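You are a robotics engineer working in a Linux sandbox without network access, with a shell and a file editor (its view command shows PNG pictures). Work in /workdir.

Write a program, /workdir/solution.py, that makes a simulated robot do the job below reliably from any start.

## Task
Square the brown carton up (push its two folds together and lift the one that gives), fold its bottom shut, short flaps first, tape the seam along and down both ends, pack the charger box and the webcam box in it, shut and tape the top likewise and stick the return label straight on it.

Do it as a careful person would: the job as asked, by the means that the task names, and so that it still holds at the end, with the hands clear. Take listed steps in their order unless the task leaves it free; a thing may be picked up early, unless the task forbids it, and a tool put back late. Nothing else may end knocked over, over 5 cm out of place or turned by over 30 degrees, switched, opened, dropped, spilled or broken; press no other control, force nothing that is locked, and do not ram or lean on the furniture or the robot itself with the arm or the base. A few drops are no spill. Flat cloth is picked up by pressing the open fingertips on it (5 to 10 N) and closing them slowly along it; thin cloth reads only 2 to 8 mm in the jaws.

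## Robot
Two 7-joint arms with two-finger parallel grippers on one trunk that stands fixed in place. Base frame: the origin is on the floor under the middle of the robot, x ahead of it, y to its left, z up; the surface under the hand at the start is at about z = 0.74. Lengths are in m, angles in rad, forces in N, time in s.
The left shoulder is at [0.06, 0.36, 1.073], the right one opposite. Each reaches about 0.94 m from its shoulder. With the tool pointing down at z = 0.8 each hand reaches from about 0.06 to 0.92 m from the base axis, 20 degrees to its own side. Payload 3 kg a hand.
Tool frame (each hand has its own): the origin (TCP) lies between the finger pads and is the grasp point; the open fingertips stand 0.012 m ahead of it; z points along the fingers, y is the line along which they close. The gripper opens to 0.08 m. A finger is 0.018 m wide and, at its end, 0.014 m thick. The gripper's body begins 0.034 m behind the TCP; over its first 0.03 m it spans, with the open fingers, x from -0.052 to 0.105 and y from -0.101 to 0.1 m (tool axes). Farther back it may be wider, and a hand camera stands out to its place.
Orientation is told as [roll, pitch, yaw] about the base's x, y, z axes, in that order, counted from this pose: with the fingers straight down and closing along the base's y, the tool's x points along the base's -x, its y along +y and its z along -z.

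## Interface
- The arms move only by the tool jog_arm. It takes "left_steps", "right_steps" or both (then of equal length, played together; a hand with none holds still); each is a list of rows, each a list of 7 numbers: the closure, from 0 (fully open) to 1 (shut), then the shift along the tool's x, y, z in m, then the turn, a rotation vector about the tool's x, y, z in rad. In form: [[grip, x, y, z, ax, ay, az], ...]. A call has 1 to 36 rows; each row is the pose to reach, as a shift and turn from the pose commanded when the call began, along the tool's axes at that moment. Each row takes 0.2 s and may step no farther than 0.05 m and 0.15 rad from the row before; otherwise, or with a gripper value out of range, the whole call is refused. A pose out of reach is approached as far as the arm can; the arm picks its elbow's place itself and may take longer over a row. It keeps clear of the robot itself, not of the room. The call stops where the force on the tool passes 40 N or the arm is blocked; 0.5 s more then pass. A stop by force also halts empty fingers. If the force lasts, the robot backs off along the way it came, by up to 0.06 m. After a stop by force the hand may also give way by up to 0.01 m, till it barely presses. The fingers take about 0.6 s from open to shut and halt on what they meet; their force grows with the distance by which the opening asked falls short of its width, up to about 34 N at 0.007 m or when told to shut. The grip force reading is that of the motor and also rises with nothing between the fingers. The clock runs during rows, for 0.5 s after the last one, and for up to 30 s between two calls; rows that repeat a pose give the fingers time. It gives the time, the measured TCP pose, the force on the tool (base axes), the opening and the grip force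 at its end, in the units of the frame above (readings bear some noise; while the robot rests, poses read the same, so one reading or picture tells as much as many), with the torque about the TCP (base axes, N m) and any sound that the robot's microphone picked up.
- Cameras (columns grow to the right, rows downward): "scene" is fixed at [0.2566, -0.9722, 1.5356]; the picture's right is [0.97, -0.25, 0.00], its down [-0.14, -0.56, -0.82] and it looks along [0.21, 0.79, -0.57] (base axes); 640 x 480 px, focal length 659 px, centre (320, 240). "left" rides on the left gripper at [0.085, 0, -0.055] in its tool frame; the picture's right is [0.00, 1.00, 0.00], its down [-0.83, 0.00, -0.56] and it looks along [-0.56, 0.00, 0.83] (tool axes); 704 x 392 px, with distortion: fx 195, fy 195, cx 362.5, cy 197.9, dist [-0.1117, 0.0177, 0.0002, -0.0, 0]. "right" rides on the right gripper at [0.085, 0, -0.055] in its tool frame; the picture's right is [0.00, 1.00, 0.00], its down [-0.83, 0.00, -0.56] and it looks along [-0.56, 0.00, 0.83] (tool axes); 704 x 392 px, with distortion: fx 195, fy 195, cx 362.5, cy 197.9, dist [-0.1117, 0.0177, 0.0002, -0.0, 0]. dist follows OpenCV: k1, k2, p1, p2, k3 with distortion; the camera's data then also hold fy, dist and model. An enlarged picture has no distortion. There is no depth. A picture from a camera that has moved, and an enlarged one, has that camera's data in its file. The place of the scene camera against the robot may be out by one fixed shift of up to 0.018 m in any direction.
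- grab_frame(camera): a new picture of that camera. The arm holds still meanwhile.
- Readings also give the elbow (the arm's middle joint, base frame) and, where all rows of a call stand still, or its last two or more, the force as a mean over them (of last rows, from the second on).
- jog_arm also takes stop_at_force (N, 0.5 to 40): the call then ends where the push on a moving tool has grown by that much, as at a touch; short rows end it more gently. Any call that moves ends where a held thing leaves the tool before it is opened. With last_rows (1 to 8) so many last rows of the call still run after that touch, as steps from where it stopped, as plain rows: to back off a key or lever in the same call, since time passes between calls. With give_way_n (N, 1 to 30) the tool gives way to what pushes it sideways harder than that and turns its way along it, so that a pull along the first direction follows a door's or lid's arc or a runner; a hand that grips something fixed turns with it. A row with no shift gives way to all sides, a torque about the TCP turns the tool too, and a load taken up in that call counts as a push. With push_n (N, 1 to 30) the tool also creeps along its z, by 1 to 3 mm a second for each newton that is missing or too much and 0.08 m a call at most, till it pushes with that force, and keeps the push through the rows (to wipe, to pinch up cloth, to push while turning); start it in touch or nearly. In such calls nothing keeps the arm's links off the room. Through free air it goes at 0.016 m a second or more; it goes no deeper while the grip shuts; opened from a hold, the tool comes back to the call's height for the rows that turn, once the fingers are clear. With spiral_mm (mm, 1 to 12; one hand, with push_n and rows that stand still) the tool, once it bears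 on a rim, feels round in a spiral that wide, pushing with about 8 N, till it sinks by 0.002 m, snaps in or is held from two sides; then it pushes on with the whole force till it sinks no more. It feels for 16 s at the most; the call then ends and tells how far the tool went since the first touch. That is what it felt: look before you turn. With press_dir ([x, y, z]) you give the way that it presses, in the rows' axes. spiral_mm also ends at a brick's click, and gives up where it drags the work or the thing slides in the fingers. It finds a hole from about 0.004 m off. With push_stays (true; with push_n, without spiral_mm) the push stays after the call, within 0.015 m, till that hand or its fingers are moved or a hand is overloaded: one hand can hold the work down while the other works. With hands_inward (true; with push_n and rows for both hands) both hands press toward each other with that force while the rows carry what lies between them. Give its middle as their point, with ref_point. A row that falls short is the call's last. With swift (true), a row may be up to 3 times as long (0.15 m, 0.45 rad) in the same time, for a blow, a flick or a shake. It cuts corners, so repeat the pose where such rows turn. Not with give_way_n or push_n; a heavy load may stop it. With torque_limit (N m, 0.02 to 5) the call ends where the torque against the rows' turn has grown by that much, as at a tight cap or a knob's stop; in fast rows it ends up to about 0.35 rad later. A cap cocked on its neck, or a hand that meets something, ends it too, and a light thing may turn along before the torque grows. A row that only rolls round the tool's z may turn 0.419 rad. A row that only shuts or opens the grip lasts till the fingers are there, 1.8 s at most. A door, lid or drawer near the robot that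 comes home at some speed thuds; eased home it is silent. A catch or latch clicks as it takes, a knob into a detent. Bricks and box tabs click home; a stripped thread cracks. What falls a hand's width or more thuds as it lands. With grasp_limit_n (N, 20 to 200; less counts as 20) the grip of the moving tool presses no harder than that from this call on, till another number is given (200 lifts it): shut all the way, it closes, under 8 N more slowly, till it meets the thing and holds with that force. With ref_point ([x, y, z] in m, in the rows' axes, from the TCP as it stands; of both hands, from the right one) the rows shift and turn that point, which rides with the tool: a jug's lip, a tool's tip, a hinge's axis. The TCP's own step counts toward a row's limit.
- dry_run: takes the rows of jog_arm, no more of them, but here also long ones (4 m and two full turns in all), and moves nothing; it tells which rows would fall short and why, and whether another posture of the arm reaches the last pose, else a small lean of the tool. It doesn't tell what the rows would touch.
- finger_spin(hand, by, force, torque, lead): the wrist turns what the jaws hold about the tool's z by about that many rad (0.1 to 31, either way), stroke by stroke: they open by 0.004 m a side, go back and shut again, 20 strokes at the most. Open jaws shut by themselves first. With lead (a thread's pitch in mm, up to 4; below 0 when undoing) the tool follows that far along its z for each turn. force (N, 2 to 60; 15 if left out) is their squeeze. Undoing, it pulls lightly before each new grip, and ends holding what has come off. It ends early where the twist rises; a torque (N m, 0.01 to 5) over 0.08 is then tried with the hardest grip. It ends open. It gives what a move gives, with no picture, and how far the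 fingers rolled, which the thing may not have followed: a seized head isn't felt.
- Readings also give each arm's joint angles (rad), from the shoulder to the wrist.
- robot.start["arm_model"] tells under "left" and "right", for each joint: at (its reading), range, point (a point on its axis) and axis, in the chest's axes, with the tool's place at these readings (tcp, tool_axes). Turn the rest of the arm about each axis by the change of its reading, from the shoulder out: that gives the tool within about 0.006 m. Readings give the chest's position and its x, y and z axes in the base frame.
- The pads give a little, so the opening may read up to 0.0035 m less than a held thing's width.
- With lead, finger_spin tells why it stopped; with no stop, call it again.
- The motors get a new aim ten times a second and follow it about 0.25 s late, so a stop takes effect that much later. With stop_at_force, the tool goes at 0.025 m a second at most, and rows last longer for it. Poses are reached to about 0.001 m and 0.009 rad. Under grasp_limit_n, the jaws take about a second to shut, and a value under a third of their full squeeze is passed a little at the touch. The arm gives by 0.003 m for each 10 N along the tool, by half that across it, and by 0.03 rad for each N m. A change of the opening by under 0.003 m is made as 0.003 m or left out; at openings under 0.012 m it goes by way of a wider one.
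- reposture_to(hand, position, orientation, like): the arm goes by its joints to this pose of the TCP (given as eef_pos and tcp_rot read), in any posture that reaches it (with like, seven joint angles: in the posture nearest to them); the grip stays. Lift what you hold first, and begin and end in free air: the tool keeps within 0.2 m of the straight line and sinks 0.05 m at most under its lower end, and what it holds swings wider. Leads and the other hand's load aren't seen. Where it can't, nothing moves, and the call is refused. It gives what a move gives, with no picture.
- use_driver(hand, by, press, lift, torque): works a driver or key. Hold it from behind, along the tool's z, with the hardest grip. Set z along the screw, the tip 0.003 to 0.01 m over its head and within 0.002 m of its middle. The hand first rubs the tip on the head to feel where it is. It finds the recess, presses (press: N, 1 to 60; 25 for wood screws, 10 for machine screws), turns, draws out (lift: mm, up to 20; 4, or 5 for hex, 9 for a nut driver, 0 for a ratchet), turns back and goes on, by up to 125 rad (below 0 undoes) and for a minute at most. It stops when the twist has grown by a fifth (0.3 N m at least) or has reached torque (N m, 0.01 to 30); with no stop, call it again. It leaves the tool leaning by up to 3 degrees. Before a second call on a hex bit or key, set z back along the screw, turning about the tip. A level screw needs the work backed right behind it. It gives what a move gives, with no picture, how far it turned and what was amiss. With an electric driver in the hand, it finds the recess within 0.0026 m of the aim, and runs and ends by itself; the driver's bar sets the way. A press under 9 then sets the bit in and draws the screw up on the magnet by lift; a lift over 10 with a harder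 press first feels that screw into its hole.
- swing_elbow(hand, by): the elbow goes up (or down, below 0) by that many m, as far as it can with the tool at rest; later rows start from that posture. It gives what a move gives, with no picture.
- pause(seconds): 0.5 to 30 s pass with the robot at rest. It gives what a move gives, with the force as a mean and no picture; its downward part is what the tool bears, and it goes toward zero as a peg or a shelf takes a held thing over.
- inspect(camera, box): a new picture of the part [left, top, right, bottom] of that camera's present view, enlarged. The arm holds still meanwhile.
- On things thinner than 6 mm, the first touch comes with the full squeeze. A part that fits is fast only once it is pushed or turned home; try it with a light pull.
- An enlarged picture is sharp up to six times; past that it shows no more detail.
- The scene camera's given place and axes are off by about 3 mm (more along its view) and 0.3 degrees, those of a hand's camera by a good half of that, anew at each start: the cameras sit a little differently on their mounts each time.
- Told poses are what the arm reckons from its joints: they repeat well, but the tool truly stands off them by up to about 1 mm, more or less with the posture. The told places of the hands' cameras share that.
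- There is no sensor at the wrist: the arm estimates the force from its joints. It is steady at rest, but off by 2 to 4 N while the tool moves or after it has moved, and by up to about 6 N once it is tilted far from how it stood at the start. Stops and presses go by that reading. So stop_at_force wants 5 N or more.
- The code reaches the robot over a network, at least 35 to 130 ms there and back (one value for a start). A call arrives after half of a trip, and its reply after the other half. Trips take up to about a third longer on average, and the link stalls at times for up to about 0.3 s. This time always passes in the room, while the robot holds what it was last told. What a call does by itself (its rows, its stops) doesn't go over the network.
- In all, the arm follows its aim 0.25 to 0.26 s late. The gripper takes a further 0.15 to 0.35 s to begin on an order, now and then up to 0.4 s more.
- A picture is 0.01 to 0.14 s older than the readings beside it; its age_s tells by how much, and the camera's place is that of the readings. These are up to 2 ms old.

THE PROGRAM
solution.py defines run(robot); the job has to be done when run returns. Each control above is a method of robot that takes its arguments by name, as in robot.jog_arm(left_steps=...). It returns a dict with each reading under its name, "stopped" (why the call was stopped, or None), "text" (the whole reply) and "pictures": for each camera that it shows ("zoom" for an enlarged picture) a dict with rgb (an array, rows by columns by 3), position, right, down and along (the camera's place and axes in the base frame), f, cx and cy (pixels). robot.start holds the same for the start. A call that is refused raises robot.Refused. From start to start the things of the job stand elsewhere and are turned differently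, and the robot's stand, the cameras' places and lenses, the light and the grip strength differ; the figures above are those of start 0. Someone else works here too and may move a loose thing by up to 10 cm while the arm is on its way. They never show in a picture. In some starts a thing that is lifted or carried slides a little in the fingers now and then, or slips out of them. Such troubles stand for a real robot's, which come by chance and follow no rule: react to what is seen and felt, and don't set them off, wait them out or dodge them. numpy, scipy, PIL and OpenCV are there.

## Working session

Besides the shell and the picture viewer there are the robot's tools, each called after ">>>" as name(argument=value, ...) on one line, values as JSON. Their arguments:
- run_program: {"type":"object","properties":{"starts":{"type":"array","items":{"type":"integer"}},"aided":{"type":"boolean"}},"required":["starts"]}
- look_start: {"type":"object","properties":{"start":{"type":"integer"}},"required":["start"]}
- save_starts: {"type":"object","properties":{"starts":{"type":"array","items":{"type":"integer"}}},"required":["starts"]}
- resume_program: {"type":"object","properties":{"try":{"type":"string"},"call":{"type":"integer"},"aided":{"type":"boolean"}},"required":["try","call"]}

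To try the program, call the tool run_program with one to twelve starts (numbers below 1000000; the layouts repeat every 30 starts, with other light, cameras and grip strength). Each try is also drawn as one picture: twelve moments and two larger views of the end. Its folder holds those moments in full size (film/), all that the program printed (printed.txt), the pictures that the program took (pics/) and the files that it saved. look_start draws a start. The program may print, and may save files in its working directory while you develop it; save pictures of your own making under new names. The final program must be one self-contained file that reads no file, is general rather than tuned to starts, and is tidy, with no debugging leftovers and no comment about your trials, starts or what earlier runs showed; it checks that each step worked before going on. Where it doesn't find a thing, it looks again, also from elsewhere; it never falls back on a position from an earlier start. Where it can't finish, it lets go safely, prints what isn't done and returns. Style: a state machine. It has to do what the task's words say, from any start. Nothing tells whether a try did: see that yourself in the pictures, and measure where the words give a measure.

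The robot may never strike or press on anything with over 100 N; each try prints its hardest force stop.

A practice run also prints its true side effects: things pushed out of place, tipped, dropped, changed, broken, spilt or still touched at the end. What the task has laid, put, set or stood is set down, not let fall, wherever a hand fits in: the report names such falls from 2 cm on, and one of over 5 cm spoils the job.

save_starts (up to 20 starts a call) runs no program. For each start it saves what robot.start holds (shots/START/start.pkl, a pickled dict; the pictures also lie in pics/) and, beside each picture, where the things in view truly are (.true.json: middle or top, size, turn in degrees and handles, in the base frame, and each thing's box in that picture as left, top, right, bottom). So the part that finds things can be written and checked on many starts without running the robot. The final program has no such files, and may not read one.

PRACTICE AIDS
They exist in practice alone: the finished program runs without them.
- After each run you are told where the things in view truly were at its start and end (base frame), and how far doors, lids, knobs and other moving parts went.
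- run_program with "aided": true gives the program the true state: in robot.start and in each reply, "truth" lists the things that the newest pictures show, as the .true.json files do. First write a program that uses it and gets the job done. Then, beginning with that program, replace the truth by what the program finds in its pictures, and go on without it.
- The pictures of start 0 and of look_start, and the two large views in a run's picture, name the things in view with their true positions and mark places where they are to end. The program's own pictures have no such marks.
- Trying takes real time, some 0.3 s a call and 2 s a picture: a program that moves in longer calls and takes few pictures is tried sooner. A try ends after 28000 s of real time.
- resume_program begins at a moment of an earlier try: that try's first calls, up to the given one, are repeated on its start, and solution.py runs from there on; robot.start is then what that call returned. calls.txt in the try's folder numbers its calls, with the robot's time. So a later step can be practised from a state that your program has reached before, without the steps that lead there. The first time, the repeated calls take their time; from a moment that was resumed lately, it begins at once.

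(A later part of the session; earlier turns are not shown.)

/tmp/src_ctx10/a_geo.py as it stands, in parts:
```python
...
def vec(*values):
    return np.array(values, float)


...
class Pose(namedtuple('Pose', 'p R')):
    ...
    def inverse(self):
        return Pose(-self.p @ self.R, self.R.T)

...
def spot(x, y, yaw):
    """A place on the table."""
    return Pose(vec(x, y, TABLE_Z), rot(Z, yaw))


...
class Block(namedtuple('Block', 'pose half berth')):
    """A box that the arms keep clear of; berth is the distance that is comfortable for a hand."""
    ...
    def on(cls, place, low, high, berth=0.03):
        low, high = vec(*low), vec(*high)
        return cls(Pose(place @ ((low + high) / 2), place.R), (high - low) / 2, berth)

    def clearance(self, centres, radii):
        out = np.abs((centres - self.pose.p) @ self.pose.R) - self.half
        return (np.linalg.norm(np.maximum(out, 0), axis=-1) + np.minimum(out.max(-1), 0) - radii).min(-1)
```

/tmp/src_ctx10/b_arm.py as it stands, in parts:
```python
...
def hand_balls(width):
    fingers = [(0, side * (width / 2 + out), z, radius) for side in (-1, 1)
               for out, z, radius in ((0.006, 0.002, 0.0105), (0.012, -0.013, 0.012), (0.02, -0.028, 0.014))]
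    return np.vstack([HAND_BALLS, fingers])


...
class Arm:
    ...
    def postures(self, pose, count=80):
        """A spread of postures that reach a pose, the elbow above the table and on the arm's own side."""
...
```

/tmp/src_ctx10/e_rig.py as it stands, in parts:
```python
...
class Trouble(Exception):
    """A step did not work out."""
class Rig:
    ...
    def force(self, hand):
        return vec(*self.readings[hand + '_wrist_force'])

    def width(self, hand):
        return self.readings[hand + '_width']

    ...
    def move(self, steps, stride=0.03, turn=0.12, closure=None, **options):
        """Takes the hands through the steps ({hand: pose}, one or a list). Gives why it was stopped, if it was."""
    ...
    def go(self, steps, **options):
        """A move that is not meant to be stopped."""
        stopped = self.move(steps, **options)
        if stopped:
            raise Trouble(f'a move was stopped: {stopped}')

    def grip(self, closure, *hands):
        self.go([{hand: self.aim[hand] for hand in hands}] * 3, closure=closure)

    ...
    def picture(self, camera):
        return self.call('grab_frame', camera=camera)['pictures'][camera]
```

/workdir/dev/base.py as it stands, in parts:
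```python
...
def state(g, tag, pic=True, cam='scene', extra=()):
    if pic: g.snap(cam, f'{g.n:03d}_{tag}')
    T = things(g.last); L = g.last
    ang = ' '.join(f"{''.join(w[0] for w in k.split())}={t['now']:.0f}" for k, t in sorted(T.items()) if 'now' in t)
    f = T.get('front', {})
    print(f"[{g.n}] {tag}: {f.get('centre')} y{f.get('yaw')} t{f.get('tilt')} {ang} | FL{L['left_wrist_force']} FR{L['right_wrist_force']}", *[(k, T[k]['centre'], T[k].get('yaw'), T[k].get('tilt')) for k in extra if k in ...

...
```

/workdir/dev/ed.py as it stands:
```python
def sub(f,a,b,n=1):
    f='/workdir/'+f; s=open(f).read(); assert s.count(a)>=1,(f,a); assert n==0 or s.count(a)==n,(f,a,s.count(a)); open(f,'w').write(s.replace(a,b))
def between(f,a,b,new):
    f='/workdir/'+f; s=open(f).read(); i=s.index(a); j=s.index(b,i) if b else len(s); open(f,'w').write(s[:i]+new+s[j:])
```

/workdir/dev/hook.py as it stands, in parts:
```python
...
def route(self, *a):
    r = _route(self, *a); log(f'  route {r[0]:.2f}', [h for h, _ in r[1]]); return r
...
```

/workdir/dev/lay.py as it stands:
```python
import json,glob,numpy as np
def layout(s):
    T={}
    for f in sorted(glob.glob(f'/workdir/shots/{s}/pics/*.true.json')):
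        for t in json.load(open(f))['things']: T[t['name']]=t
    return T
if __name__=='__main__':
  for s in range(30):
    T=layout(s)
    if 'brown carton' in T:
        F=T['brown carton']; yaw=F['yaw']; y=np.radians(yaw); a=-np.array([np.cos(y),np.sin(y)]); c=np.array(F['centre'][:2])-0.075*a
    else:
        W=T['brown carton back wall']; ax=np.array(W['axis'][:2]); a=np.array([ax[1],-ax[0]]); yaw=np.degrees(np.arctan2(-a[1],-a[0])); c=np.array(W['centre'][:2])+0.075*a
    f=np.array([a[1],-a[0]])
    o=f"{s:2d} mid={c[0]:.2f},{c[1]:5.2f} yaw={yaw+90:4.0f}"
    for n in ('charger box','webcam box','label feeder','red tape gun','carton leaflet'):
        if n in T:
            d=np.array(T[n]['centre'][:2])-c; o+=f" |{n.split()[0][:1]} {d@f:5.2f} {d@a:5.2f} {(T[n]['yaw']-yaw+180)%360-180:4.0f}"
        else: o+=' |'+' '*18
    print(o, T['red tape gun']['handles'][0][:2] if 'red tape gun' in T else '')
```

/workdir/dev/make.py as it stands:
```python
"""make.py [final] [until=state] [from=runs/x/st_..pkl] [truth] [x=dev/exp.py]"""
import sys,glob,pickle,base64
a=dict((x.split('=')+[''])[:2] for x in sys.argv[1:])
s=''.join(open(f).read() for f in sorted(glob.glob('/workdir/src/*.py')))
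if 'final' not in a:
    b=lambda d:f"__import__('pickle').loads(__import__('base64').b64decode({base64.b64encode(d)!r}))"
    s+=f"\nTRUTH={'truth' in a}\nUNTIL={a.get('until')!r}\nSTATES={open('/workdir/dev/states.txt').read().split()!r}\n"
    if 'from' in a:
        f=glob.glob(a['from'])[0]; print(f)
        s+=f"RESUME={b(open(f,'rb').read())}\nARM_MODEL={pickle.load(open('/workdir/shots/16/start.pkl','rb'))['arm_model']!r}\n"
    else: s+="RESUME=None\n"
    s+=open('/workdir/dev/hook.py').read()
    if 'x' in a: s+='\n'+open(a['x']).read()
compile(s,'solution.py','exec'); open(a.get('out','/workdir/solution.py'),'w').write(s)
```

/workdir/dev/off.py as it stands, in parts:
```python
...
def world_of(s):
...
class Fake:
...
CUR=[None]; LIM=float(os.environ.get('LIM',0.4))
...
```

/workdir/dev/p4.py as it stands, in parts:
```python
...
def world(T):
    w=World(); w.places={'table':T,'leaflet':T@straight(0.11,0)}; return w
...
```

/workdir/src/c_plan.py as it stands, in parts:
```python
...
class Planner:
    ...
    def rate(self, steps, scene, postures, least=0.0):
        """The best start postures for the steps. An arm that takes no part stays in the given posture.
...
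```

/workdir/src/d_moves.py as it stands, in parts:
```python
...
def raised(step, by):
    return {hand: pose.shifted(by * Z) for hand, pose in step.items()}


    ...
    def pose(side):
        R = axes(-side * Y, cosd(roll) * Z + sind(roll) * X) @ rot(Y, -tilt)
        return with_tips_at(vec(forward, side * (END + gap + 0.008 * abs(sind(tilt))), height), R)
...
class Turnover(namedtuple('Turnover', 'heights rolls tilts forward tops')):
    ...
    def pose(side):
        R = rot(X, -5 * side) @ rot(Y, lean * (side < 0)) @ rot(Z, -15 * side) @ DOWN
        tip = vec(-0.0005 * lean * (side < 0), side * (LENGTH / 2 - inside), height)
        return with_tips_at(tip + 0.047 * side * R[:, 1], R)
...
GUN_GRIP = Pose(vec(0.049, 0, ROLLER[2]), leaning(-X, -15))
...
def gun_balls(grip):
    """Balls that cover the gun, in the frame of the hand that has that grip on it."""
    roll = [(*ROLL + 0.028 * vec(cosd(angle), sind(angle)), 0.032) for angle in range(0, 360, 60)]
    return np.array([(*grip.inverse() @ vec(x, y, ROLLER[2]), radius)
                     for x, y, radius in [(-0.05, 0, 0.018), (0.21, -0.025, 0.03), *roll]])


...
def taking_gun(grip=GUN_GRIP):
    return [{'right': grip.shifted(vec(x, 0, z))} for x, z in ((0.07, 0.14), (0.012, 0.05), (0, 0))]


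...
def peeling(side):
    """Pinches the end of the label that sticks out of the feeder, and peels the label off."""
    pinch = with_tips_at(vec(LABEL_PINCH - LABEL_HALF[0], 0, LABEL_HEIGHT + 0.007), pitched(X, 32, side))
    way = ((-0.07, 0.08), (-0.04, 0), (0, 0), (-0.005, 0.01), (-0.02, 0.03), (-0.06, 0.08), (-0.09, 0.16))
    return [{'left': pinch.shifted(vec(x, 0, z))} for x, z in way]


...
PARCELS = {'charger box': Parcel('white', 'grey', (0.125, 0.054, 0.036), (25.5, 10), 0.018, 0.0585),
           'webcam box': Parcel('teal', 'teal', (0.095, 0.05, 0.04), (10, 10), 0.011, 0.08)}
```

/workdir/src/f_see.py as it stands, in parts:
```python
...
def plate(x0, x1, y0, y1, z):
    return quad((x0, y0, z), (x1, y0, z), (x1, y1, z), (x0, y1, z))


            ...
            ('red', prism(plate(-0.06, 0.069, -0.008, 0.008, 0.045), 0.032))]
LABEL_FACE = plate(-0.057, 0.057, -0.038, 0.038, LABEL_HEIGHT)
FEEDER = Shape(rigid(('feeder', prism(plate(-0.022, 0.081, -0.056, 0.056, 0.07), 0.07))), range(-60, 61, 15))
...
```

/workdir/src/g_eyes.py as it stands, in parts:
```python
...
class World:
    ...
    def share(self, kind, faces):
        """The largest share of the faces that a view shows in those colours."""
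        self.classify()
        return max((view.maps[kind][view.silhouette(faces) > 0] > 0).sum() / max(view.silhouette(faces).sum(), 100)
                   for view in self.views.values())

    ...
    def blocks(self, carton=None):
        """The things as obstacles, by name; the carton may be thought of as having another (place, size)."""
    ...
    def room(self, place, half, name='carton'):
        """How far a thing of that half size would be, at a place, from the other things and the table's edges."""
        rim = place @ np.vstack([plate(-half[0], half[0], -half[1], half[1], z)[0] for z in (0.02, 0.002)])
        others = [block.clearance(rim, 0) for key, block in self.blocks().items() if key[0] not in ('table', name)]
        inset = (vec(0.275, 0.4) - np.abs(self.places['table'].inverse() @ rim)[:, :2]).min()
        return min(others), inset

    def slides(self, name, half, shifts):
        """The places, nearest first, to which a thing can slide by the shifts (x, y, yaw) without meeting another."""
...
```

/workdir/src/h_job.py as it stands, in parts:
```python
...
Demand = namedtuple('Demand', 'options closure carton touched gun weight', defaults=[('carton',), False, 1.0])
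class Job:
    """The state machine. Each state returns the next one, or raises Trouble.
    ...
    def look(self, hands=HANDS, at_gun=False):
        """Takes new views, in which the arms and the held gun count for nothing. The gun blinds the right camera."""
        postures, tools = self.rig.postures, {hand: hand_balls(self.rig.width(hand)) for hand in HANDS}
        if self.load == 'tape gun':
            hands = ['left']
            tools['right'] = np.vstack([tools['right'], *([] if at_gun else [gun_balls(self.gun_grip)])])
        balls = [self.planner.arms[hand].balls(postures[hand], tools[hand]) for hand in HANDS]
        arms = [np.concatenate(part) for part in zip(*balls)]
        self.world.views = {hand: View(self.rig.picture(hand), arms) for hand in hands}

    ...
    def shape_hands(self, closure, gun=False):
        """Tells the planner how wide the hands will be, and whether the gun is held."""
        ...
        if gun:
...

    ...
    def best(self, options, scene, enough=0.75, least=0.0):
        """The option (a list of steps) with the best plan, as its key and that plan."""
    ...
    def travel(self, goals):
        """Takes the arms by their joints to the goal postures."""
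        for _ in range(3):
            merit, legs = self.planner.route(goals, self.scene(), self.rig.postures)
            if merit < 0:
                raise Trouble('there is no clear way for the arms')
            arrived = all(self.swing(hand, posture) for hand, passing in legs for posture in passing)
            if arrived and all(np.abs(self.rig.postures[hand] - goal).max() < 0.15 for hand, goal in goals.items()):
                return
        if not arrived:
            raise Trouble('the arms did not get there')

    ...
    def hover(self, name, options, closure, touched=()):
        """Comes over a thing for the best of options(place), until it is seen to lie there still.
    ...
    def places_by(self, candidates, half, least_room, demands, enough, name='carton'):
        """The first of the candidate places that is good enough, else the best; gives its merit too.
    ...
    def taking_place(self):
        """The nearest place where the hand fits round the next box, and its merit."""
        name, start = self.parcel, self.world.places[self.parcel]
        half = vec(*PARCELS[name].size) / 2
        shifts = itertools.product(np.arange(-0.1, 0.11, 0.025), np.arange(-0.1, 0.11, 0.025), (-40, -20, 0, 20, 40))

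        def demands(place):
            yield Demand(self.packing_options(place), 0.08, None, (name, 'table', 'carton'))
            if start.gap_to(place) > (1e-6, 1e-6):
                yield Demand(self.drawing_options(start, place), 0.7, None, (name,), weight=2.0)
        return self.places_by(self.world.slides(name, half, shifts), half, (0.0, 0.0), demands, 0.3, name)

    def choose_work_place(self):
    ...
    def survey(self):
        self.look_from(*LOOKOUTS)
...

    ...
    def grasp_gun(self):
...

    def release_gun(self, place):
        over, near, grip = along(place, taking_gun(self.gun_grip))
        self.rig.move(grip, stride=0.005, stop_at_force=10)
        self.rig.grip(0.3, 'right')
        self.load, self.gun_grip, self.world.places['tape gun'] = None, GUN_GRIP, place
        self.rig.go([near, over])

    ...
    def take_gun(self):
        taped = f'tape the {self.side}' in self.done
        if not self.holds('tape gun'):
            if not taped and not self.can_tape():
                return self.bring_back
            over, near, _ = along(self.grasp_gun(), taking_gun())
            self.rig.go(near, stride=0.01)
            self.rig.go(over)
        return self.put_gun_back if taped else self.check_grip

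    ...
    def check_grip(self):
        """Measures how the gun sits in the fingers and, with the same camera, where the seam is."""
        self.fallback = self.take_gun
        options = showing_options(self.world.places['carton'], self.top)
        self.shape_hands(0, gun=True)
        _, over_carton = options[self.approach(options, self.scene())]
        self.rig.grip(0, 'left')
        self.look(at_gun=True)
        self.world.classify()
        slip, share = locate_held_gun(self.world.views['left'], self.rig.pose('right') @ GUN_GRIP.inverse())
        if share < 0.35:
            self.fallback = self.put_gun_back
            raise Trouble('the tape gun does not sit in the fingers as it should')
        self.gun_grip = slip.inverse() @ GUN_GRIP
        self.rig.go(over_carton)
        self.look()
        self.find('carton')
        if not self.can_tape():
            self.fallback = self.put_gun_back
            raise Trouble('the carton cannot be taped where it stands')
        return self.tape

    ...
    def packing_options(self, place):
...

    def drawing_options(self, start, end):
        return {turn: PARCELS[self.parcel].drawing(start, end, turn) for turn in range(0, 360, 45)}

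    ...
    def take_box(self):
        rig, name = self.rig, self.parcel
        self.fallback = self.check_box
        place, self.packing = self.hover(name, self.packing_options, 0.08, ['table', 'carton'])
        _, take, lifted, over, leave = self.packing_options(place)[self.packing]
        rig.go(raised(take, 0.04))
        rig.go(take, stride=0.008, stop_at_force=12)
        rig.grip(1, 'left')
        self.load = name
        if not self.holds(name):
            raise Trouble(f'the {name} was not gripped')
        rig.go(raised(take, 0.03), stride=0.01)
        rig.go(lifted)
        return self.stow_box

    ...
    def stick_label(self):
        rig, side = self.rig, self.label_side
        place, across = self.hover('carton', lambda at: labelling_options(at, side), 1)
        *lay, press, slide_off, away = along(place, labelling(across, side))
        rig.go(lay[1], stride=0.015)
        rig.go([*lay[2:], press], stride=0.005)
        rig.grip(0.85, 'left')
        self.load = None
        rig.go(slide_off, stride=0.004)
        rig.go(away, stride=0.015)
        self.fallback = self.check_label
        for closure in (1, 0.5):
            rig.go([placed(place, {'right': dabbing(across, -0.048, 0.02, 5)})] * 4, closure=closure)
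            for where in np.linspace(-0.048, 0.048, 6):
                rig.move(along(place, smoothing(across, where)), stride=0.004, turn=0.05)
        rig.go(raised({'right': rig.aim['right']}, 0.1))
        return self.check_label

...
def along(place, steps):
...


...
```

```bash
cd /workdir; python - <<'E'
import sys; sys.path.insert(0,'dev')
from ed import *
f='src/h_job.py'
sub(f,'''        if self.load == 'tape gun':
            hands = ['left']
            tools['right'] = np.vstack([tools['right'], *([] if at_gun else [gun_balls(self.gun_grip)])])
''','''        if self.load == 'tape gun' and not at_gun:
            hands = ['left']
            tools['right'] = np.vstack([tools['right'], gun_balls(self.gun_grip)])
''')
sub(f,"self.look(at_gun=True)","self.look(['left'], at_gun=True)")
sub(f,'''            over, near, _ = along(self.grasp_gun(), taking_gun())
            self.rig.go(near, stride=0.01)
            self.rig.go(over)
        return''','''            self.lift_gun(self.grasp_gun())
        return''')
sub(f,'''    def release_gun(self, place):
''','''    def lift_gun(self, place):
        """Lifts the gun, and lays it down again if its handle is seen to slide down between the fingers."""
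        def seating():
            self.look(['right'], at_gun=True)
            return self.world.share('red', self.rig.pose('right') @ GUN_GRIP.inverse() @ HANDLE_TOP)
        over, near, _ = along(place, taking_gun())
        gripped = seating()
        for step in (near, over):
            self.rig.go(step, stride=0.015)
            if seating() < gripped / 3:
                self.rig.move(near, stride=0.005, stop_at_force=10)
                self.release_gun(place)
                raise Trouble('the tape gun slid in the fingers')

    def release_gun(self, place):
''')
sub('src/f_see.py',"LABEL_FACE = ","HANDLE_TOP = plate(-0.02, 0, -0.006, 0.006, 0.046)\nLABEL_FACE = ")
sub(f,'''        """Takes the arms by their joints to the goal postures."""
        for _ in range(3):
            merit, legs = self.planner.route(goals, self.scene(), self.rig.postures)
''','''        """Takes the arms by their joints to the goal postures. A held gun may droop, so it is carried higher."""
        scene = self.scene()
        if self.load == 'tape gun':
            scene.avoided['table', 1] = Block.on(spot(0, 0, 0), (0.2, -1, 0), (1.2, 1, 0.07))
        for _ in range(3):
            merit, legs = self.planner.route(goals, scene, self.rig.postures)
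''')
sub(f,'''        rig.go([*lay[2:], press], stride=0.005)
''','''        rig.go(lay[2:], stride=0.005)
        rig.move(press, stride=0.005, stop_at_force=15)
''')
sub(f,'''    def drawing_options(self, start, end):
''','''    def roomy_packing_options(self, place):
        """Those in which the hand keeps off the carton as it takes the box."""
        carton, balls = self.world.blocks()['carton', 0], hand_balls(0.08)
        return {key: steps for key, steps in self.packing_options(place).items()
                if carton.clearance(steps[1]['left'] @ balls[:, :3], balls[:, 3]) > 0.012}

    def drawing_options(self, start, end):
''')
sub(f,"Demand(self.packing_options(place), 0.08","Demand(self.roomy_packing_options(place), 0.08")
sub(f,"self.hover(name, self.packing_options, 0.08","self.hover(name, self.roomy_packing_options, 0.08")
E
cat dev/off.py; sed -n 120,150p dev/hook.py; grep -n "def leaning" -A6 src/a_geo.py
```

```text
"""offline plan chain: off.py layouts..."""
import sys,glob,pickle,time,os
sys.path.insert(0,'/workdir/dev')
from lay import layout
exec(''.join(open(f).read() for f in sorted(glob.glob('/workdir/src/*.py'))))
np.set_printoptions(precision=2,suppress=True,linewidth=200)
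def world_of(s):
    fs=[f for f in sorted(glob.glob('/workdir/runs/*/st_*_make_room.pkl')) if int(f.split('start')[1].split('/')[0])%30==s]
    if fs: return {k:Pose(v[1],v[2]) for k,v in pickle.load(open(fs[-1],'rb'))['world']['places'].items()}
    T=layout(s); P={}
    L=T['carton leaflet']; lf=spot(*L['centre'][:2],L['yaw']+90); P['leaflet']=lf@straight(-0.076,0); P['table']=lf@straight(-0.185,0)
    if 'brown carton' in T: F=T['brown carton']; P['carton']=spot(*F['centre'][:2],F['yaw']+90)@straight(0,-0.075)
    else:
        W=T['brown carton back wall']; ax=W['axis']; P['carton']=spot(*W['centre'][:2],math.degrees(math.atan2(ax[1],ax[0])))@straight(0,0.075)
        if abs(P['carton'].yaw)>90: P['carton']=spot(*W['centre'][:2],P['carton'].yaw+180)@straight(0,0.075)
    for n in PARCELS: P[n]=spot(*T[n]['centre'][:2],T[n]['yaw'])
    G=T.get('red tape gun'); P['tape gun']=spot(*G['handles'][0][:2],G['yaw']) if G else P['table']@straight(-0.163,-0.316,2)
    G=T.get('return label'); P['label']=spot(*G['centre'][:2],G['yaw']+90) if G else P['table']@straight(0.076,0.315)
    return P
class Fake:
    class Refused(Exception): pass
    def __init__(s,n):
        s.start=pickle.load(open(f'/workdir/shots/{n}/start.pkl','rb')); s.arms={h:Arm(h,s.start) for h in HANDS}
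        s.q={h:vec(*s.start[h+'_joint angles']) for h in HANDS}; s.aim={h:s.arms[h].pose(s.q[h]) for h in HANDS}; s.calls=0
    def rep(s):
        r={'stopped':None}; s.calls+=1
        for h in HANDS:
            p=s.arms[h].pose(s.q[h]); r.update({h+'_eef_pos':p.p,h+'_tcp_rot':Rotation.from_matrix(p.R@DOWN).as_euler('xyz'),h+'_joint angles':s.q[h],h+'_width':0.022})
        return r
    def jog_arm(s,**a):
        for h in HANDS:
            base=s.aim[h]
            for row in a.get(h+'_steps',[]):
                s.aim[h]=base@Pose(vec(*row[1:4]),Rotation.from_rotvec(row[4:]).as_matrix()); s.q[h]=s.arms[h].solve(s.q[h][None],s.aim[h],2)[0][0]
        return s.rep()
    def pause(s,seconds): return s.rep()
    def reposture_to(s,hand,position,like,orientation):
        s.q[hand]=vec(*like); s.aim[hand]=s.arms[hand].pose(s.q[hand]); return s.rep()
OUT=[]
def spy(w,name,*forms):
    if name not in w.places: w.places[name]=TRUE[name]
    if forms: w.places[name],w.shapes[name]=forms[0]
    w.extras[name]=[u for u,_ in w.shapes[name].extras]
    return True
Job.holds=lambda j,n: j.load==n and n is not None
World.spy=spy; Job.look=lambda *a,**k:None
def squeeze(j,step,gap,*a): j.rig.go(step(-0.004)); return -0.004
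Job.squeeze=squeeze
_roll=TapeStroke.roll
TapeStroke.roll=lambda t,*w,**k:(_roll(t,*w,**k)[0]*0,['rip','snap'])
def _press(t,point,inward,reach,force): t.roll(vec(*point)+reach/2*vec(*inward[1:],0)*(reach>0.01)); return True
TapeStroke.press=_press
locate_held_gun=lambda *a:(slid(0,0,float(os.environ.get('DROOP',0))),1)
World.classify=lambda w,*a:w.views.update(left=None)
World.share=lambda w,k,f:0.2
World.taped=lambda *a:True
World.label_on_lid=lambda *a:0
_ap=Job.approach
def ap(j,options,scene,*a):
    key,plan=j.best(options,scene,*a)
    if plan.merit<LIM: OUT.append(f'{CUR[0]}={plan.merit:.2f}({"".join(c for c in plan.why if c not in "(),\'0123456789")[:14].strip()})')
    return _ap(j,options,scene,*a)
Job.approach=ap
_route=Planner.route
def route(p,*a):
    r=_route(p,*a)
    if r[0]<0.5: OUT.append(f'route:{CUR[0]}={r[0]:.2f}')
    return r
Planner.route=route
CUR=[None]; LIM=float(os.environ.get('LIM',0.4))
def one(n):
    global TRUE
    TRUE=world_of(n); OUT.clear(); t=time.time(); job=Job(Fake(n)); state=job.survey; f=lambda p:f'{p.p[0]:.2f},{p.p[1]:.2f},{p.yaw:.0f}'
    try:
        while state:
            CUR[0]=state.__name__; old=job.world.places.get('carton'); state=state(); new=job.world.places.get('carton')
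            if CUR[0]=='free_box' and job.world.places[job.parcel] is not TRUE[job.parcel]: d=TRUE[job.parcel].inverse()@job.world.places[job.parcel]; OUT.append('DRAW'+job.parcel[:3]+f(d))
            if CUR[0]=='move_gun_aside': OUT.append('GUN')
            if CUR[0] in('make_room','stand_up','carry','turn_over','shove') and old.gap_to(new)[0]>0.005: OUT.append(f'{CUR[0][:2]}>{f(new)}')
    except Trouble as e: OUT.append(f'TROUBLE {CUR[0]} {e} '+str([(f.name,f.line or f.lineno) for f in __import__('traceback').extract_tb(e.__traceback__)[1:]])+str(job.rig.postures))
    return f'{n:2d} T{f(TRUE["table"])} {time.time()-t:.0f}s '+' '.join(OUT)
if __name__=='__main__':
    from multiprocessing import Pool
    with Pool(2) as p:
        for r in p.imap(one,[int(a) for a in sys.argv[1:]] or range(30)): print(r,flush=True)
        return f(self)
    g.__name__ = name; g.__doc__ = f.__doc__; setattr(Job, name, g)
def plain(v):
    if isinstance(v, Pose): return ('POSE', v.p, v.R)
    if isinstance(v, dict): return {k: plain(x) for k, x in v.items()}
    return v
def unplain(v):
    if isinstance(v, tuple) and v and isinstance(v[0], str) and v[0] == 'POSE': return Pose(v[1], v[2])
    if isinstance(v, dict): return {k: unplain(x) for k, x in v.items()}
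    return v
NAMES = {id(FLAT_CARTON): (0, 'FLAT_CARTON')}
def _named(f):
    def g(*a):
        s = f(*a); NAMES[id(s)] = (s, f'{f.__name__}{a!r}'.replace('np.float64', '')); return s
    return g
standing, lying = _named(standing), _named(lying)
for _n in STATES:
    if hasattr(Job, _n): wrap_state(_n)
def run(robot):
    t0 = time.time()
    if RESUME: robot.start['arm_model'] = ARM_MODEL
    job = Job(robot); state = job.survey
    if RESUME:
        m = unplain(RESUME)
        if 'to_do' in m['job']: m['job']['done'] = set(STEPS) - set(m['job'].pop('to_do'))
        vars(job).update(m['job']); vars(job.world).update(m['world']); job.rig.closure = m['closure']; job.rig.aim = m['aim'] or job.rig.aim
        job.world.shapes['carton'] = eval(m['carton']); state = getattr(job, m['state'])
    try:
        (globals()['experiment'](job) if 'experiment' in globals() else job.run(state))
    except Exception as e:
        log(traceback.format_exc()); print(N[0], CUR[0], 'EXC', repr(e)[:200])
```

```bash
cd /workdir; cat > /tmp/t7.py <<'E'
import sys; sys.argv=['x']
exec(open('/workdir/dev/off.py').read().split("if __name__")[0])
TRUE=world_of(12); job=Job(Fake(12)); state=job.survey
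while state.__name__!='free_box': CUR[0]=state.__name__; state=state()
w=job.world
for k,p in w.places.items(): print(k,p.p[:2],round(p.yaw), (w.places['table'].inverse()@p).p[:2])
name=job.parcel; half=vec(*PARCELS[name].size)/2; start=w.places[name]
print('room',w.room(start,half,name))
job.shape_hands(0.08)
for k,steps in job.packing_options(start).items():
    pl=job.planner.rate(steps,job.scene(name,'table','carton'),job.planner.parked); print(k,k in job.roomy_packing_options(start),pl.merit,pl.why)
shifts = itertools.product(np.arange(-0.1, 0.11, 0.025), np.arange(-0.1, 0.11, 0.025), (-40, -20, 0, 20, 40))
n=0
for place in w.slides(name,half,shifts):
    r=w.room(place,half,name)
    if min(r)<0: continue
    job.shape_hands(0.08)
    a=job.best(job.roomy_packing_options(place),job.scene(name,'table','carton'),least=-1)
    job.shape_hands(0.7)
    b=job.best(job.drawing_options(start,place),job.scene(name),least=-1)
    d=start.inverse()@place; print(d.p[:2],round(d.yaw),np.round(r,3),a[0],round(a[1].merit,2),a[1].why,'|',b[0],round(b[1].merit,2),b[1].why); n+=1
    if n>25: break
E
OMP_NUM_THREADS=1 python /tmp/t7.py; grep -n -A8 "def leaning" src/*.py
```

```text
table [ 0.57 -0.28] 0 [0. 0.]
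leaflet [ 0.68 -0.28] 0 [0.11 0.  ]
carton [ 0.44 -0.26] -16 [-0.13  0.03]
tape gun [ 0.41 -0.64] 2 [-0.16 -0.35]
label [0.56 0.08] 12 [-0.01  0.36]
charger box [0.39 0.12] -172 [-0.19  0.41]
webcam box [0.44 0.02] 145 [-0.14  0.3 ]
room (np.float64(0.035497269351021356), np.float64(-0.04443555666602639))
(0, -1) True 0.39120020799622085 left ('webcam box', 0)
(180, -1) True 0.6202549685300032 left ('carton', 0)
(0, 1) True -1.0 left reach
(180, 1) True 0.09272849747929222 left ('carton', 0)
src/d_moves.py:13:def leaning(toward, degrees):
src/d_moves.py-14-    """Tool axes with the camera on the given side, the fingers pointing down and that far toward it."""
src/d_moves.py-15-    return axes(sind(degrees) * toward - cosd(degrees) * Z, toward)
src/d_moves.py-16-
src/d_moves.py-17-
src/d_moves.py-18-def on_flat(height):
src/d_moves.py-19-    """Fingertips on top of the flat carton."""
src/d_moves.py-20-    return both(lambda side: with_tips_at(vec(0, side * 0.11, height), leaning(Y, 0)))
src/d_moves.py-21-
```

```bash
cd /workdir; python - <<'E'
import sys; sys.path.insert(0,'dev')
from ed import *
f='src/h_job.py'
sub(f,'''        return self.places_by(self.world.slides(name, half, shifts), half, (0.0, 0.0), demands, 0.3, name)
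''','''        least_room = np.minimum(self.world.room(start, half, name), 0.001) - 0.001
        return self.places_by(self.world.slides(name, half, shifts), half, least_room, demands, 0.3, name)
''')
E
cat > dev/exp.py <<'E'
def experiment(job):
    rig = job.rig
    job.survey()
    place, job.label_side = job.hover('label', peeling_options, 0.62, ['table'])
    steps = along(place, peeling(job.label_side))
    rig.go(steps[1], stride=0.02)
    rig.go(steps[2], stride=0.01)
    print('pre', rig.force('left'))
    for c, up in ((0.85, 0.002), (1, 0.004)):
        print(c, rig.move([raised(steps[2], up)] * 3, closure=c), rig.force('left'), rig.width('left'), rig.readings['left_grip_force'])
    job.load = 'label'
    rig.move(steps[3:], stride=0.006)
    rig.picture('scene'); rig.picture('left')
    g=[t for t in rig.readings.get('truth') or [] if 'return label' in t['name']]
    print(g and (rig.pose('left').inverse() @ vec(*g[0]['centre']), g[0].get('tilt')))
E
python dev/make.py truth x=dev/exp.py
```

```text
(no output)
```

>>> run_program(starts=[81,79,36], aided=true)

```text
start 81: the program ran to its end; ended at 6 s after 8 calls; force stops 0; side effects: none; picture: runs/075_start81/film.png
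truly, at the start (base frame, m): brown carton middle [0.526, -0.121, 0.742], turned -108.0 degrees; charger box middle [0.474, 0.13, 0.758], turned 64.0 degrees; brown carton inside top [0.483, -0.107, 0.818], turned -108.0 degrees; webcam box middle [0.606, 0.099, 0.76], turned 172.0 degrees; return label middle [0.747, 0.12, 0.815], turned -82.0 degrees; label feeder middle [0.772, 0.124, 0.777], turned -82.0 degrees; brown carton back top flap middle [0.565, -0.291, 0.751], turned to 0.0 degrees (shut 90.0, open 0.0); brown carton right top flap middle [0.551, -0.323, 0.744], turned to -0.0 degrees (shut 90.0, open 0.0); red tape gun middle [0.539, -0.466, 0.769], turned -2.0 degrees; brown carton back wall middle [0.48, -0.264, 0.751], turned to 178.0 degrees (shut 90.0, open 0.0); brown carton right wall middle [0.47, -0.297, 0.744], turned to 2.0 degrees (shut 90.0, open 0.0); carton leaflet middle [0.811, -0.187, 0.882], turned -91.0 degrees; brown carton back bottom flap middle [0.396, -0.237, 0.751], turned to 0.0 degrees (shut 90.0, open 0.0); brown carton right bottom flap middle [0.389, -0.271, 0.744], turned to -0.0 degrees (shut 90.0, open 0.0); brown carton front top flap middle [0.611, -0.148, 0.742], turned to 0.0 degrees (shut 90.0, open 0.0); brown carton left top flap middle [0.618, -0.113, 0.748], turned to 0.0 degrees (shut 90.0, open 0.0)
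truly, at the end (base frame, m): charger box middle [0.474, 0.13, 0.758], turned 64.0 degrees; brown carton inside top [0.483, -0.107, 0.818], turned -108.0 degrees; webcam box middle [0.606, 0.099, 0.76], turned 172.0 degrees; return label middle [0.747, 0.12, 0.815], turned -82.0 degrees
truly, parts that move: brown carton back top flap turns from 90 (shut) to 0 (open) degrees: 0 at the start, 0 to 0 on the way, 0 at the end; brown carton right top flap turns from 90 (shut) to 0 (open) degrees: -0 at the start, -0 to -0 on the way, -0 at the end; brown carton back wall turns from 90 (shut) to 0 (open) degrees: 178 at the start, 178 to 178 on the way, 178 at the end; brown carton right wall turns from 90 (shut) to 0 (open) degrees: 2 at the start, 2 to 2 on the way, 2 at the end; brown carton back bottom flap turns from 90 (shut) to 0 (open) degrees: 0 at the start, 0 to 0 on the way, 0 at the end; brown carton right bottom flap turns from 90 (shut) to 0 (open) degrees: -0 at the start, -0 to -0 on the way, -0 at the end; brown carton front top flap turns from 90 (shut) to 0 (open) degrees: 0 at the start, 0 to 0 on the way, 0 at the end; brown carton left top flap turns from 90 (shut) to 0 (open) degrees: 0 at the start, 0 to 0 on the way, 0 at the end
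8 survey EXC Trouble("the arms have no room (left ('webcam box', 0))")
end 8 survey 9s

start 79: the program ran to its end; ended at 10 s after 8 calls; force stops 0; side effects: none; picture: runs/075_start79/film.png
truly, at the start (base frame, m): brown carton middle [0.425, 0.009, 0.742], turned -100.0 degrees; charger box middle [0.313, 0.21, 0.758], turned -83.0 degrees; brown carton inside top [0.381, 0.016, 0.818], turned -100.0 degrees; webcam box middle [0.439, 0.198, 0.76], turned 129.0 degrees; return label middle [0.591, 0.209, 0.815], turned -83.0 degrees; brown carton back wall middle [0.399, -0.139, 0.751], turned to 178.0 degrees (shut 90.0, open 0.0); brown carton left wall middle [0.431, 0.043, 0.748], turned to 2.0 degrees (shut 90.0, open 0.0); brown carton back bottom flap middle [0.311, -0.124, 0.751], turned to 0.0 degrees (shut 90.0, open 0.0); brown carton back top flap middle [0.486, -0.155, 0.751], turned to 0.0 degrees (shut 90.0, open 0.0); brown carton right wall middle [0.393, -0.174, 0.744], turned to 2.0 degrees (shut 90.0, open 0.0); brown carton front bottom flap middle [0.337, 0.024, 0.742], turned to 0.0 degrees (shut 90.0, open 0.0); brown carton left bottom flap middle [0.347, 0.058, 0.748], turned to 0.0 degrees (shut 90.0, open 0.0); brown carton front top flap middle [0.512, -0.007, 0.742], turned to 0.0 degrees (shut 90.0, open 0.0); brown carton left top flap middle [0.515, 0.028, 0.748], turned to 0.0 degrees (shut 90.0, open 0.0); brown carton right bottom flap middle [0.309, -0.159, 0.744], turned to -0.0 degrees (shut 90.0, open 0.0); brown carton right top flap middle [0.476, -0.188, 0.744], turned to -0.0 degrees (shut 90.0, open 0.0)
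truly, at the end (base frame, m): charger box middle [0.313, 0.21, 0.758], turned -83.0 degrees; brown carton inside top [0.381, 0.016, 0.818], turned -100.0 degrees; webcam box middle [0.439, 0.198, 0.76], turned 129.0 degrees; return label middle [0.591, 0.209, 0.815], turned -83.0 degrees; red tape gun middle [0.44, -0.373, 0.769], turned 5.0 degrees
truly, parts that move: brown carton back wall turns from 90 (shut) to 0 (open) degrees: 178 at the start, 178 to 178 on the way, 178 at the end; brown carton left wall turns from 90 (shut) to 0 (open) degrees: 2 at the start, 2 to 2 on the way, 2 at the end; brown carton back bottom flap turns from 90 (shut) to 0 (open) degrees: 0 at the start, 0 to 0 on the way, 0 at the end; brown carton back top flap turns from 90 (shut) to 0 (open) degrees: 0 at the start, 0 to 0 on the way, 0 at the end; brown carton right wall turns from 90 (shut) to 0 (open) degrees: 2 at the start, 2 to 2 on the way, 2 at the end; brown carton front bottom flap turns from 90 (shut) to 0 (open) degrees: 0 at the start, 0 to 0 on the way, 0 at the end; brown carton left bottom flap turns from 90 (shut) to 0 (open) degrees: 0 at the start, 0 to 0 on the way, 0 at the end; brown carton front top flap turns from 90 (shut) to 0 (open) degrees: 0 at the start, 0 to 0 on the way, 0 at the end
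8 survey EXC Trouble("the arms have no room (left ('webcam box', 0))")
end 8 survey 10s

start 36: the program ran to its end; ended at 6 s after 8 calls; force stops 0; side effects: none; picture: runs/075_start36/film.png
truly, at the start (base frame, m): brown carton middle [0.538, -0.118, 0.742], turned -93.0 degrees; charger box middle [0.36, 0.057, 0.758], turned 71.0 degrees; brown carton inside top [0.493, -0.116, 0.818], turned -93.0 degrees; webcam box middle [0.482, 0.083, 0.76], turned 21.0 degrees; return label middle [0.626, 0.073, 0.815], turned -85.0 degrees; brown carton back wall middle [0.531, -0.268, 0.751], turned to 178.0 degrees (shut 90.0, open 0.0); brown carton right wall middle [0.529, -0.303, 0.744], turned to 2.0 degrees (shut 90.0, open 0.0); carton leaflet middle [0.757, -0.227, 0.882], turned -89.0 degrees; brown carton back top flap middle [0.62, -0.272, 0.751], turned to 0.0 degrees (shut 90.0, open 0.0); brown carton right top flap middle [0.614, -0.307, 0.744], turned to -0.0 degrees (shut 90.0, open 0.0); label feeder middle [0.652, 0.075, 0.777], turned -85.0 degrees; brown carton back bottom flap middle [0.442, -0.264, 0.751], turned to 0.0 degrees (shut 90.0, open 0.0); brown carton right bottom flap middle [0.444, -0.299, 0.744], turned to -0.0 degrees (shut 90.0, open 0.0); red tape gun middle [0.474, -0.53, 0.769], turned 1.0 degrees; brown carton left bottom flap middle [0.454, -0.079, 0.748], turned to 0.0 degrees (shut 90.0, open 0.0); brown carton left wall middle [0.539, -0.083, 0.748], turned to 2.0 degrees (shut 90.0, open 0.0)
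truly, at the end (base frame, m): charger box middle [0.36, 0.057, 0.758], turned 71.0 degrees; brown carton inside top [0.493, -0.116, 0.818], turned -93.0 degrees; webcam box middle [0.482, 0.083, 0.76], turned 21.0 degrees; return label middle [0.626, 0.073, 0.815], turned -85.0 degrees
truly, parts that move: brown carton back wall turns from 90 (shut) to 0 (open) degrees: 178 at the start, 178 to 178 on the way, 178 at the end; brown carton right wall turns from 90 (shut) to 0 (open) degrees: 2 at the start, 2 to 2 on the way, 2 at the end; brown carton back top flap turns from 90 (shut) to 0 (open) degrees: 0 at the start, 0 to 0 on the way, 0 at the end; brown carton right top flap turns from 90 (shut) to 0 (open) degrees: -0 at the start, -0 to -0 on the way, -0 at the end; brown carton back bottom flap turns from 90 (shut) to 0 (open) degrees: 0 at the start, 0 to 0 on the way, 0 at the end; brown carton right bottom flap turns from 90 (shut) to 0 (open) degrees: -0 at the start, -0 to -0 on the way, -0 at the end; brown carton left bottom flap turns from 90 (shut) to 0 (open) degrees: 0 at the start, 0 to 0 on the way, 0 at the end; brown carton left wall turns from 90 (shut) to 0 (open) degrees: 2 at the start, 2 to 2 on the way, 2 at the end
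8 survey EXC Trouble("the arms have no room (left ('webcam box', 0))")
end 8 survey 7s
```

```bash
cd /workdir; python - <<'E'
import sys; sys.path.insert(0,'dev')
from ed import *
f='src/h_job.py'
sub(f,'''        rig.go(steps[2], stride=0.01)
        rig.grip(1, 'left')
        self.load = 'label'
''','''        rig.go(steps[2], stride=0.01)
        rig.go([raised(steps[2], 0.004)] * 4, closure=1)
        self.load = 'label'
''')
E
python dev/make.py; cp -r src /tmp/src_ctx11a
```

```text
(no output)
```

>>> run_program(starts=[300026,300027,300028,300029,300012,300025,300020,300016,300024,300018,300021,300022])

```text
start 300026: the program ran to its end; ended at 1117 s after 633 calls; force stops 0; side effects: none; picture: runs/076_start300026/film.png
truly, at the start (base frame, m): brown carton middle [0.47, -0.155, 0.742], turned -90.0 degrees; charger box middle [0.487, 0.017, 0.758], turned -157.0 degrees; brown carton inside top [0.425, -0.155, 0.818], turned -90.0 degrees; webcam box middle [0.512, 0.112, 0.76], turned 0.0 degrees; return label middle [0.65, 0.085, 0.815], turned -90.0 degrees; carton leaflet middle [0.759, -0.23, 0.882], turned -90.0 degrees; label feeder middle [0.676, 0.085, 0.777], turned -90.0 degrees; brown carton back top flap middle [0.559, -0.305, 0.751], turned to 0.0 degrees (shut 90.0, open 0.0); brown carton right top flap middle [0.555, -0.34, 0.744], turned to -0.0 degrees (shut 90.0, open 0.0); brown carton back wall middle [0.47, -0.305, 0.751], turned to 178.0 degrees (shut 90.0, open 0.0); brown carton front top flap middle [0.559, -0.155, 0.742], turned to 0.0 degrees (shut 90.0, open 0.0); brown carton right wall middle [0.47, -0.34, 0.744], turned to 2.0 degrees (shut 90.0, open 0.0); brown carton left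 top flap middle [0.555, -0.12, 0.748], turned to 0.0 degrees (shut 90.0, open 0.0); brown carton left wall middle [0.47, -0.12, 0.748], turned to 2.0 degrees (shut 90.0, open 0.0); red tape gun middle [0.504, -0.526, 0.769], turned 2.0 degrees; brown carton back bottom flap middle [0.381, -0.305, 0.751], turned to 0.0 degrees (shut 90.0, open 0.0)
truly, at the end (base frame, m): brown carton middle [0.463, -0.211, 0.792], turned -100.0 degrees; return label middle [0.419, -0.207, 0.845], turned 170.0 degrees; brown carton right top flap middle [0.373, -0.273, 0.838], turned to 91.8 degrees (shut 90.0, open 0.0); brown carton right wall middle [0.368, -0.311, 0.792], turned to 87.5 degrees (shut 90.0, open 0.0); brown carton front top flap middle [0.426, -0.204, 0.843], turned to 90.2 degrees (shut 90.0, open 0.0); red tape gun middle [0.503, -0.524, 0.769], turned 4.0 degrees; brown carton back top flap middle [0.349, -0.198, 0.843], turned to 90.1 degrees (shut 90.0, open 0.0)
truly, parts that move: brown carton back top flap turns from 90 (shut) to 0 (open) degrees: 0 at the start, -87.6 to 90.3 on the way, 90.1 at the end; brown carton right top flap turns from 90 (shut) to 0 (open) degrees: -0 at the start, -0 to 151.4 on the way, 91.8 at the end; brown carton back wall turns from 90 (shut) to 0 (open) degrees: 178 at the start, 45.3 to 178 on the way, 92.5 at the end; brown carton front top flap turns from 90 (shut) to 0 (open) degrees: 0 at the start, -88.4 to 90.3 on the way, 90.2 at the end; brown carton right wall turns from 90 (shut) to 0 (open) degrees: 2 at the start, 2 to 134.7 on the way, 87.5 at the end; brown carton left top flap turns from 90 (shut) to 0 (open) degrees: 0 at the start, -0.1 to 146 on the way, 89.9 at the end; brown carton left wall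 turns from 90 (shut) to 0 (open) degrees: 2 at the start, 2 to 134.7 on the way, 87.5 at the end; brown carton back bottom flap turns from 90 (shut) to 0 (open) degrees: 0 at the start, -2.5 to 90.5 on the way, 90 at the end
87 not seen webcam box 0.54
Done.
end 628 check_label 885s

start 300027: the program ran to its end; ended at 1317 s after 796 calls; force stops 0; side effects: none; picture: runs/076_start300027/film.png
truly, at the start (base frame, m): brown carton middle [0.449, -0.045, 0.742], turned -66.0 degrees; charger box middle [0.34, 0.186, 0.758], turned 86.0 degrees; brown carton inside top [0.408, -0.063, 0.818], turned -66.0 degrees; webcam box middle [0.436, 0.153, 0.76], turned -80.0 degrees; return label middle [0.664, 0.172, 0.815], turned -76.0 degrees; label feeder middle [0.689, 0.178, 0.777], turned -76.0 degrees; carton leaflet middle [0.762, -0.139, 0.882], turned -90.0 degrees; brown carton back top flap middle [0.59, -0.147, 0.751], turned to 0.0 degrees (shut 90.0, open 0.0); brown carton back wall middle [0.509, -0.182, 0.751], turned to 178.0 degrees (shut 90.0, open 0.0); brown carton front top flap middle [0.531, -0.009, 0.742], turned to 0.0 degrees (shut 90.0, open 0.0); brown carton back bottom flap middle [0.427, -0.218, 0.751], turned to 0.0 degrees (shut 90.0, open 0.0); brown carton left top flap middle [0.513, 0.021, 0.748], turned to 0.0 degrees (shut 90.0, open 0.0); red tape gun middle [0.495, -0.383, 0.769], turned 13.0 degrees; brown carton left wall middle [0.435, -0.013, 0.748], turned to 2.0 degrees (shut 90.0, open 0.0); brown carton front bottom flap middle [0.368, -0.08, 0.742], turned to 0.0 degrees (shut 90.0, open 0.0); brown carton left bottom flap middle [0.357, -0.047, 0.748], turned to 0.0 degrees (shut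 90.0, open 0.0)
truly, at the end (base frame, m): return label middle [0.421, -0.213, 0.845], turned 170.0 degrees; brown carton right top flap middle [0.377, -0.281, 0.838], turned to 91.7 degrees (shut 90.0, open 0.0); brown carton right wall middle [0.371, -0.319, 0.792], turned to 87.5 degrees (shut 90.0, open 0.0); brown carton front top flap middle [0.429, -0.212, 0.843], turned to 90.3 degrees (shut 90.0, open 0.0); red tape gun middle [0.494, -0.416, 0.769], turned 15.0 degrees; brown carton back top flap middle [0.352, -0.205, 0.843], turned to 90.1 degrees (shut 90.0, open 0.0)
truly, parts that move: brown carton back top flap turns from 90 (shut) to 0 (open) degrees: 0 at the start, -88.5 to 90.3 on the way, 90.1 at the end; brown carton back wall turns from 90 (shut) to 0 (open) degrees: 178 at the start, 46 to 178 on the way, 92.5 at the end; brown carton front top flap turns from 90 (shut) to 0 (open) degrees: 0 at the start, -87.8 to 90.3 on the way, 90.3 at the end; brown carton back bottom flap turns from 90 (shut) to 0 (open) degrees: 0 at the start, -1.7 to 90.4 on the way, 90 at the end; brown carton left top flap turns from 90 (shut) to 0 (open) degrees: 0 at the start, -0.6 to 147.1 on the way, 90 at the end; brown carton left wall turns from 90 (shut) to 0 (open) degrees: 2 at the start, 2 to 134 on the way, 87.5 at the end; brown carton front bottom flap turns from 90 (shut) to 0 (open) degrees: 0 at the start, -1.4 to 90.3 on the way, 90 at the end; brown carton left bottom flap turns from 90 (shut) to 0 (open) degrees: 0 at the start, -0.2 to 148.1 on the way, 89.7 at the end
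tape: the arms did not get there
@ 501 tape: a move was stopped: a hand fell short of its aim
@ 535 tape: a move was stopped: a hand fell short of its aim
@ 572 Done.
end 765 check_label 1033s

start 300028: the program ran to its end; ended at 1104 s after 640 calls; force stops 0; side effects: none; picture: runs/076_start300028/film.png
truly, at the start (base frame, m): brown carton middle [0.424, -0.115, 0.742], turned -89.0 degrees; charger box middle [0.321, 0.091, 0.758], turned -172.0 degrees; brown carton inside top [0.379, -0.116, 0.818], turned -89.0 degrees; webcam box middle [0.45, 0.134, 0.76], turned 104.0 degrees; return label middle [0.58, 0.119, 0.815], turned -99.0 degrees; carton leaflet middle [0.709, -0.18, 0.882], turned -90.0 degrees; label feeder middle [0.606, 0.115, 0.777], turned -99.0 degrees; brown carton back top flap middle [0.516, -0.263, 0.751], turned to 0.0 degrees (shut 90.0, open 0.0); brown carton right top flap middle [0.513, -0.298, 0.744], turned to -0.0 degrees (shut 90.0, open 0.0); brown carton front top flap middle [0.513, -0.113, 0.742], turned to 0.0 degrees (shut 90.0, open 0.0); brown carton left top flap middle [0.508, -0.078, 0.748], turned to 0.0 degrees (shut 90.0, open 0.0); brown carton back wall middle [0.427, -0.265, 0.751], turned to 178.0 degrees (shut 90.0, open 0.0); brown carton right wall middle [0.428, -0.3, 0.744], turned to 2.0 degrees (shut 90.0, open 0.0); brown carton left wall middle [0.423, -0.08, 0.748], turned to 2.0 degrees (shut 90.0, open 0.0); red tape gun middle [0.442, -0.478, 0.769], turned -2.0 degrees; brown carton back bottom flap middle [0.339, -0.267, 0.751], turned to 0.0 degrees (shut 90.0, open 0.0)
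truly, at the end (base frame, m): brown carton middle [0.455, -0.29, 0.792], turned -112.0 degrees; return label middle [0.397, -0.271, 0.845], turned 155.0 degrees; brown carton right top flap middle [0.354, -0.332, 0.837], turned to 93.1 degrees (shut 90.0, open 0.0); brown carton front top flap middle [0.42, -0.275, 0.843], turned to 90.2 degrees (shut 90.0, open 0.0); brown carton right wall middle [0.341, -0.367, 0.792], turned to 87.7 degrees (shut 90.0, open 0.0); brown carton back top flap middle [0.346, -0.252, 0.843], turned to 90.2 degrees (shut 90.0, open 0.0); red tape gun middle [0.442, -0.477, 0.769], turned 0.0 degrees; brown carton left top flap middle [0.412, -0.196, 0.839], turned to 89.9 degrees (shut 90.0, open 0.0)
truly, parts that move: brown carton back top flap turns from 90 (shut) to 0 (open) degrees: 0 at the start, -88.2 to 90.3 on the way, 90.2 at the end; brown carton right top flap turns from 90 (shut) to 0 (open) degrees: -0 at the start, -0.1 to 153.6 on the way, 93.1 at the end; brown carton front top flap turns from 90 (shut) to 0 (open) degrees: 0 at the start, -87.7 to 90.3 on the way, 90.2 at the end; brown carton left top flap turns from 90 (shut) to 0 (open) degrees: 0 at the start, 0 to 145.5 on the way, 89.9 at the end; brown carton back wall turns from 90 (shut) to 0 (open) degrees: 178 at the start, 46.2 to 178 on the way, 92.3 at the end; brown carton right wall turns from 90 (shut) to 0 (open) degrees: 2 at the start, 2 to 133.8 on the way, 87.7 at the end; brown carton left wall turns from 90 (shut) to 0 (open) degrees: 2 at the start, 2 to 133.8 on the way, 87.7 at the end; brown carton back bottom flap turns from 90 (shut) to 0 (open) degrees: 0 at the start, -1.7 to 90.5 on the way, 90 at the end
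586 stick_label carton moved [  7. -38.] 0.86
Done.
end 629 check_label 846s

start 300029: the program ran to its end; ended at 154 s after 88 calls; force stops 0; side effects: none; picture: runs/076_start300029/film.png
truly, at the start (base frame, m): brown carton middle [0.42, -0.105, 0.742], turned -90.0 degrees; charger box middle [0.335, 0.115, 0.758], turned -86.0 degrees; brown carton inside top [0.375, -0.105, 0.818], turned -90.0 degrees; webcam box middle [0.468, 0.131, 0.76], turned -57.0 degrees; return label middle [0.6, 0.135, 0.815], turned -90.0 degrees; carton leaflet middle [0.709, -0.18, 0.882], turned -90.0 degrees; brown carton back top flap middle [0.509, -0.255, 0.751], turned to 0.0 degrees (shut 90.0, open 0.0); brown carton right top flap middle [0.505, -0.29, 0.744], turned to -0.0 degrees (shut 90.0, open 0.0); label feeder middle [0.626, 0.135, 0.777], turned -90.0 degrees; brown carton back wall middle [0.42, -0.255, 0.751], turned to 178.0 degrees (shut 90.0, open 0.0); brown carton right wall middle [0.42, -0.29, 0.744], turned to 2.0 degrees (shut 90.0, open 0.0); brown carton front top flap middle [0.509, -0.105, 0.742], turned to 0.0 degrees (shut 90.0, open 0.0); red tape gun middle [0.454, -0.476, 0.769], turned 2.0 degrees; brown carton left top flap middle [0.505, -0.07, 0.748], turned to 0.0 degrees (shut 90.0, open 0.0); brown carton back bottom flap middle [0.331, -0.255, 0.751], turned to 0.0 degrees (shut 90.0, open 0.0); brown carton right bottom flap middle [0.335, -0.29, 0.744], turned to -0.0 degrees (shut 90.0, open 0.0)
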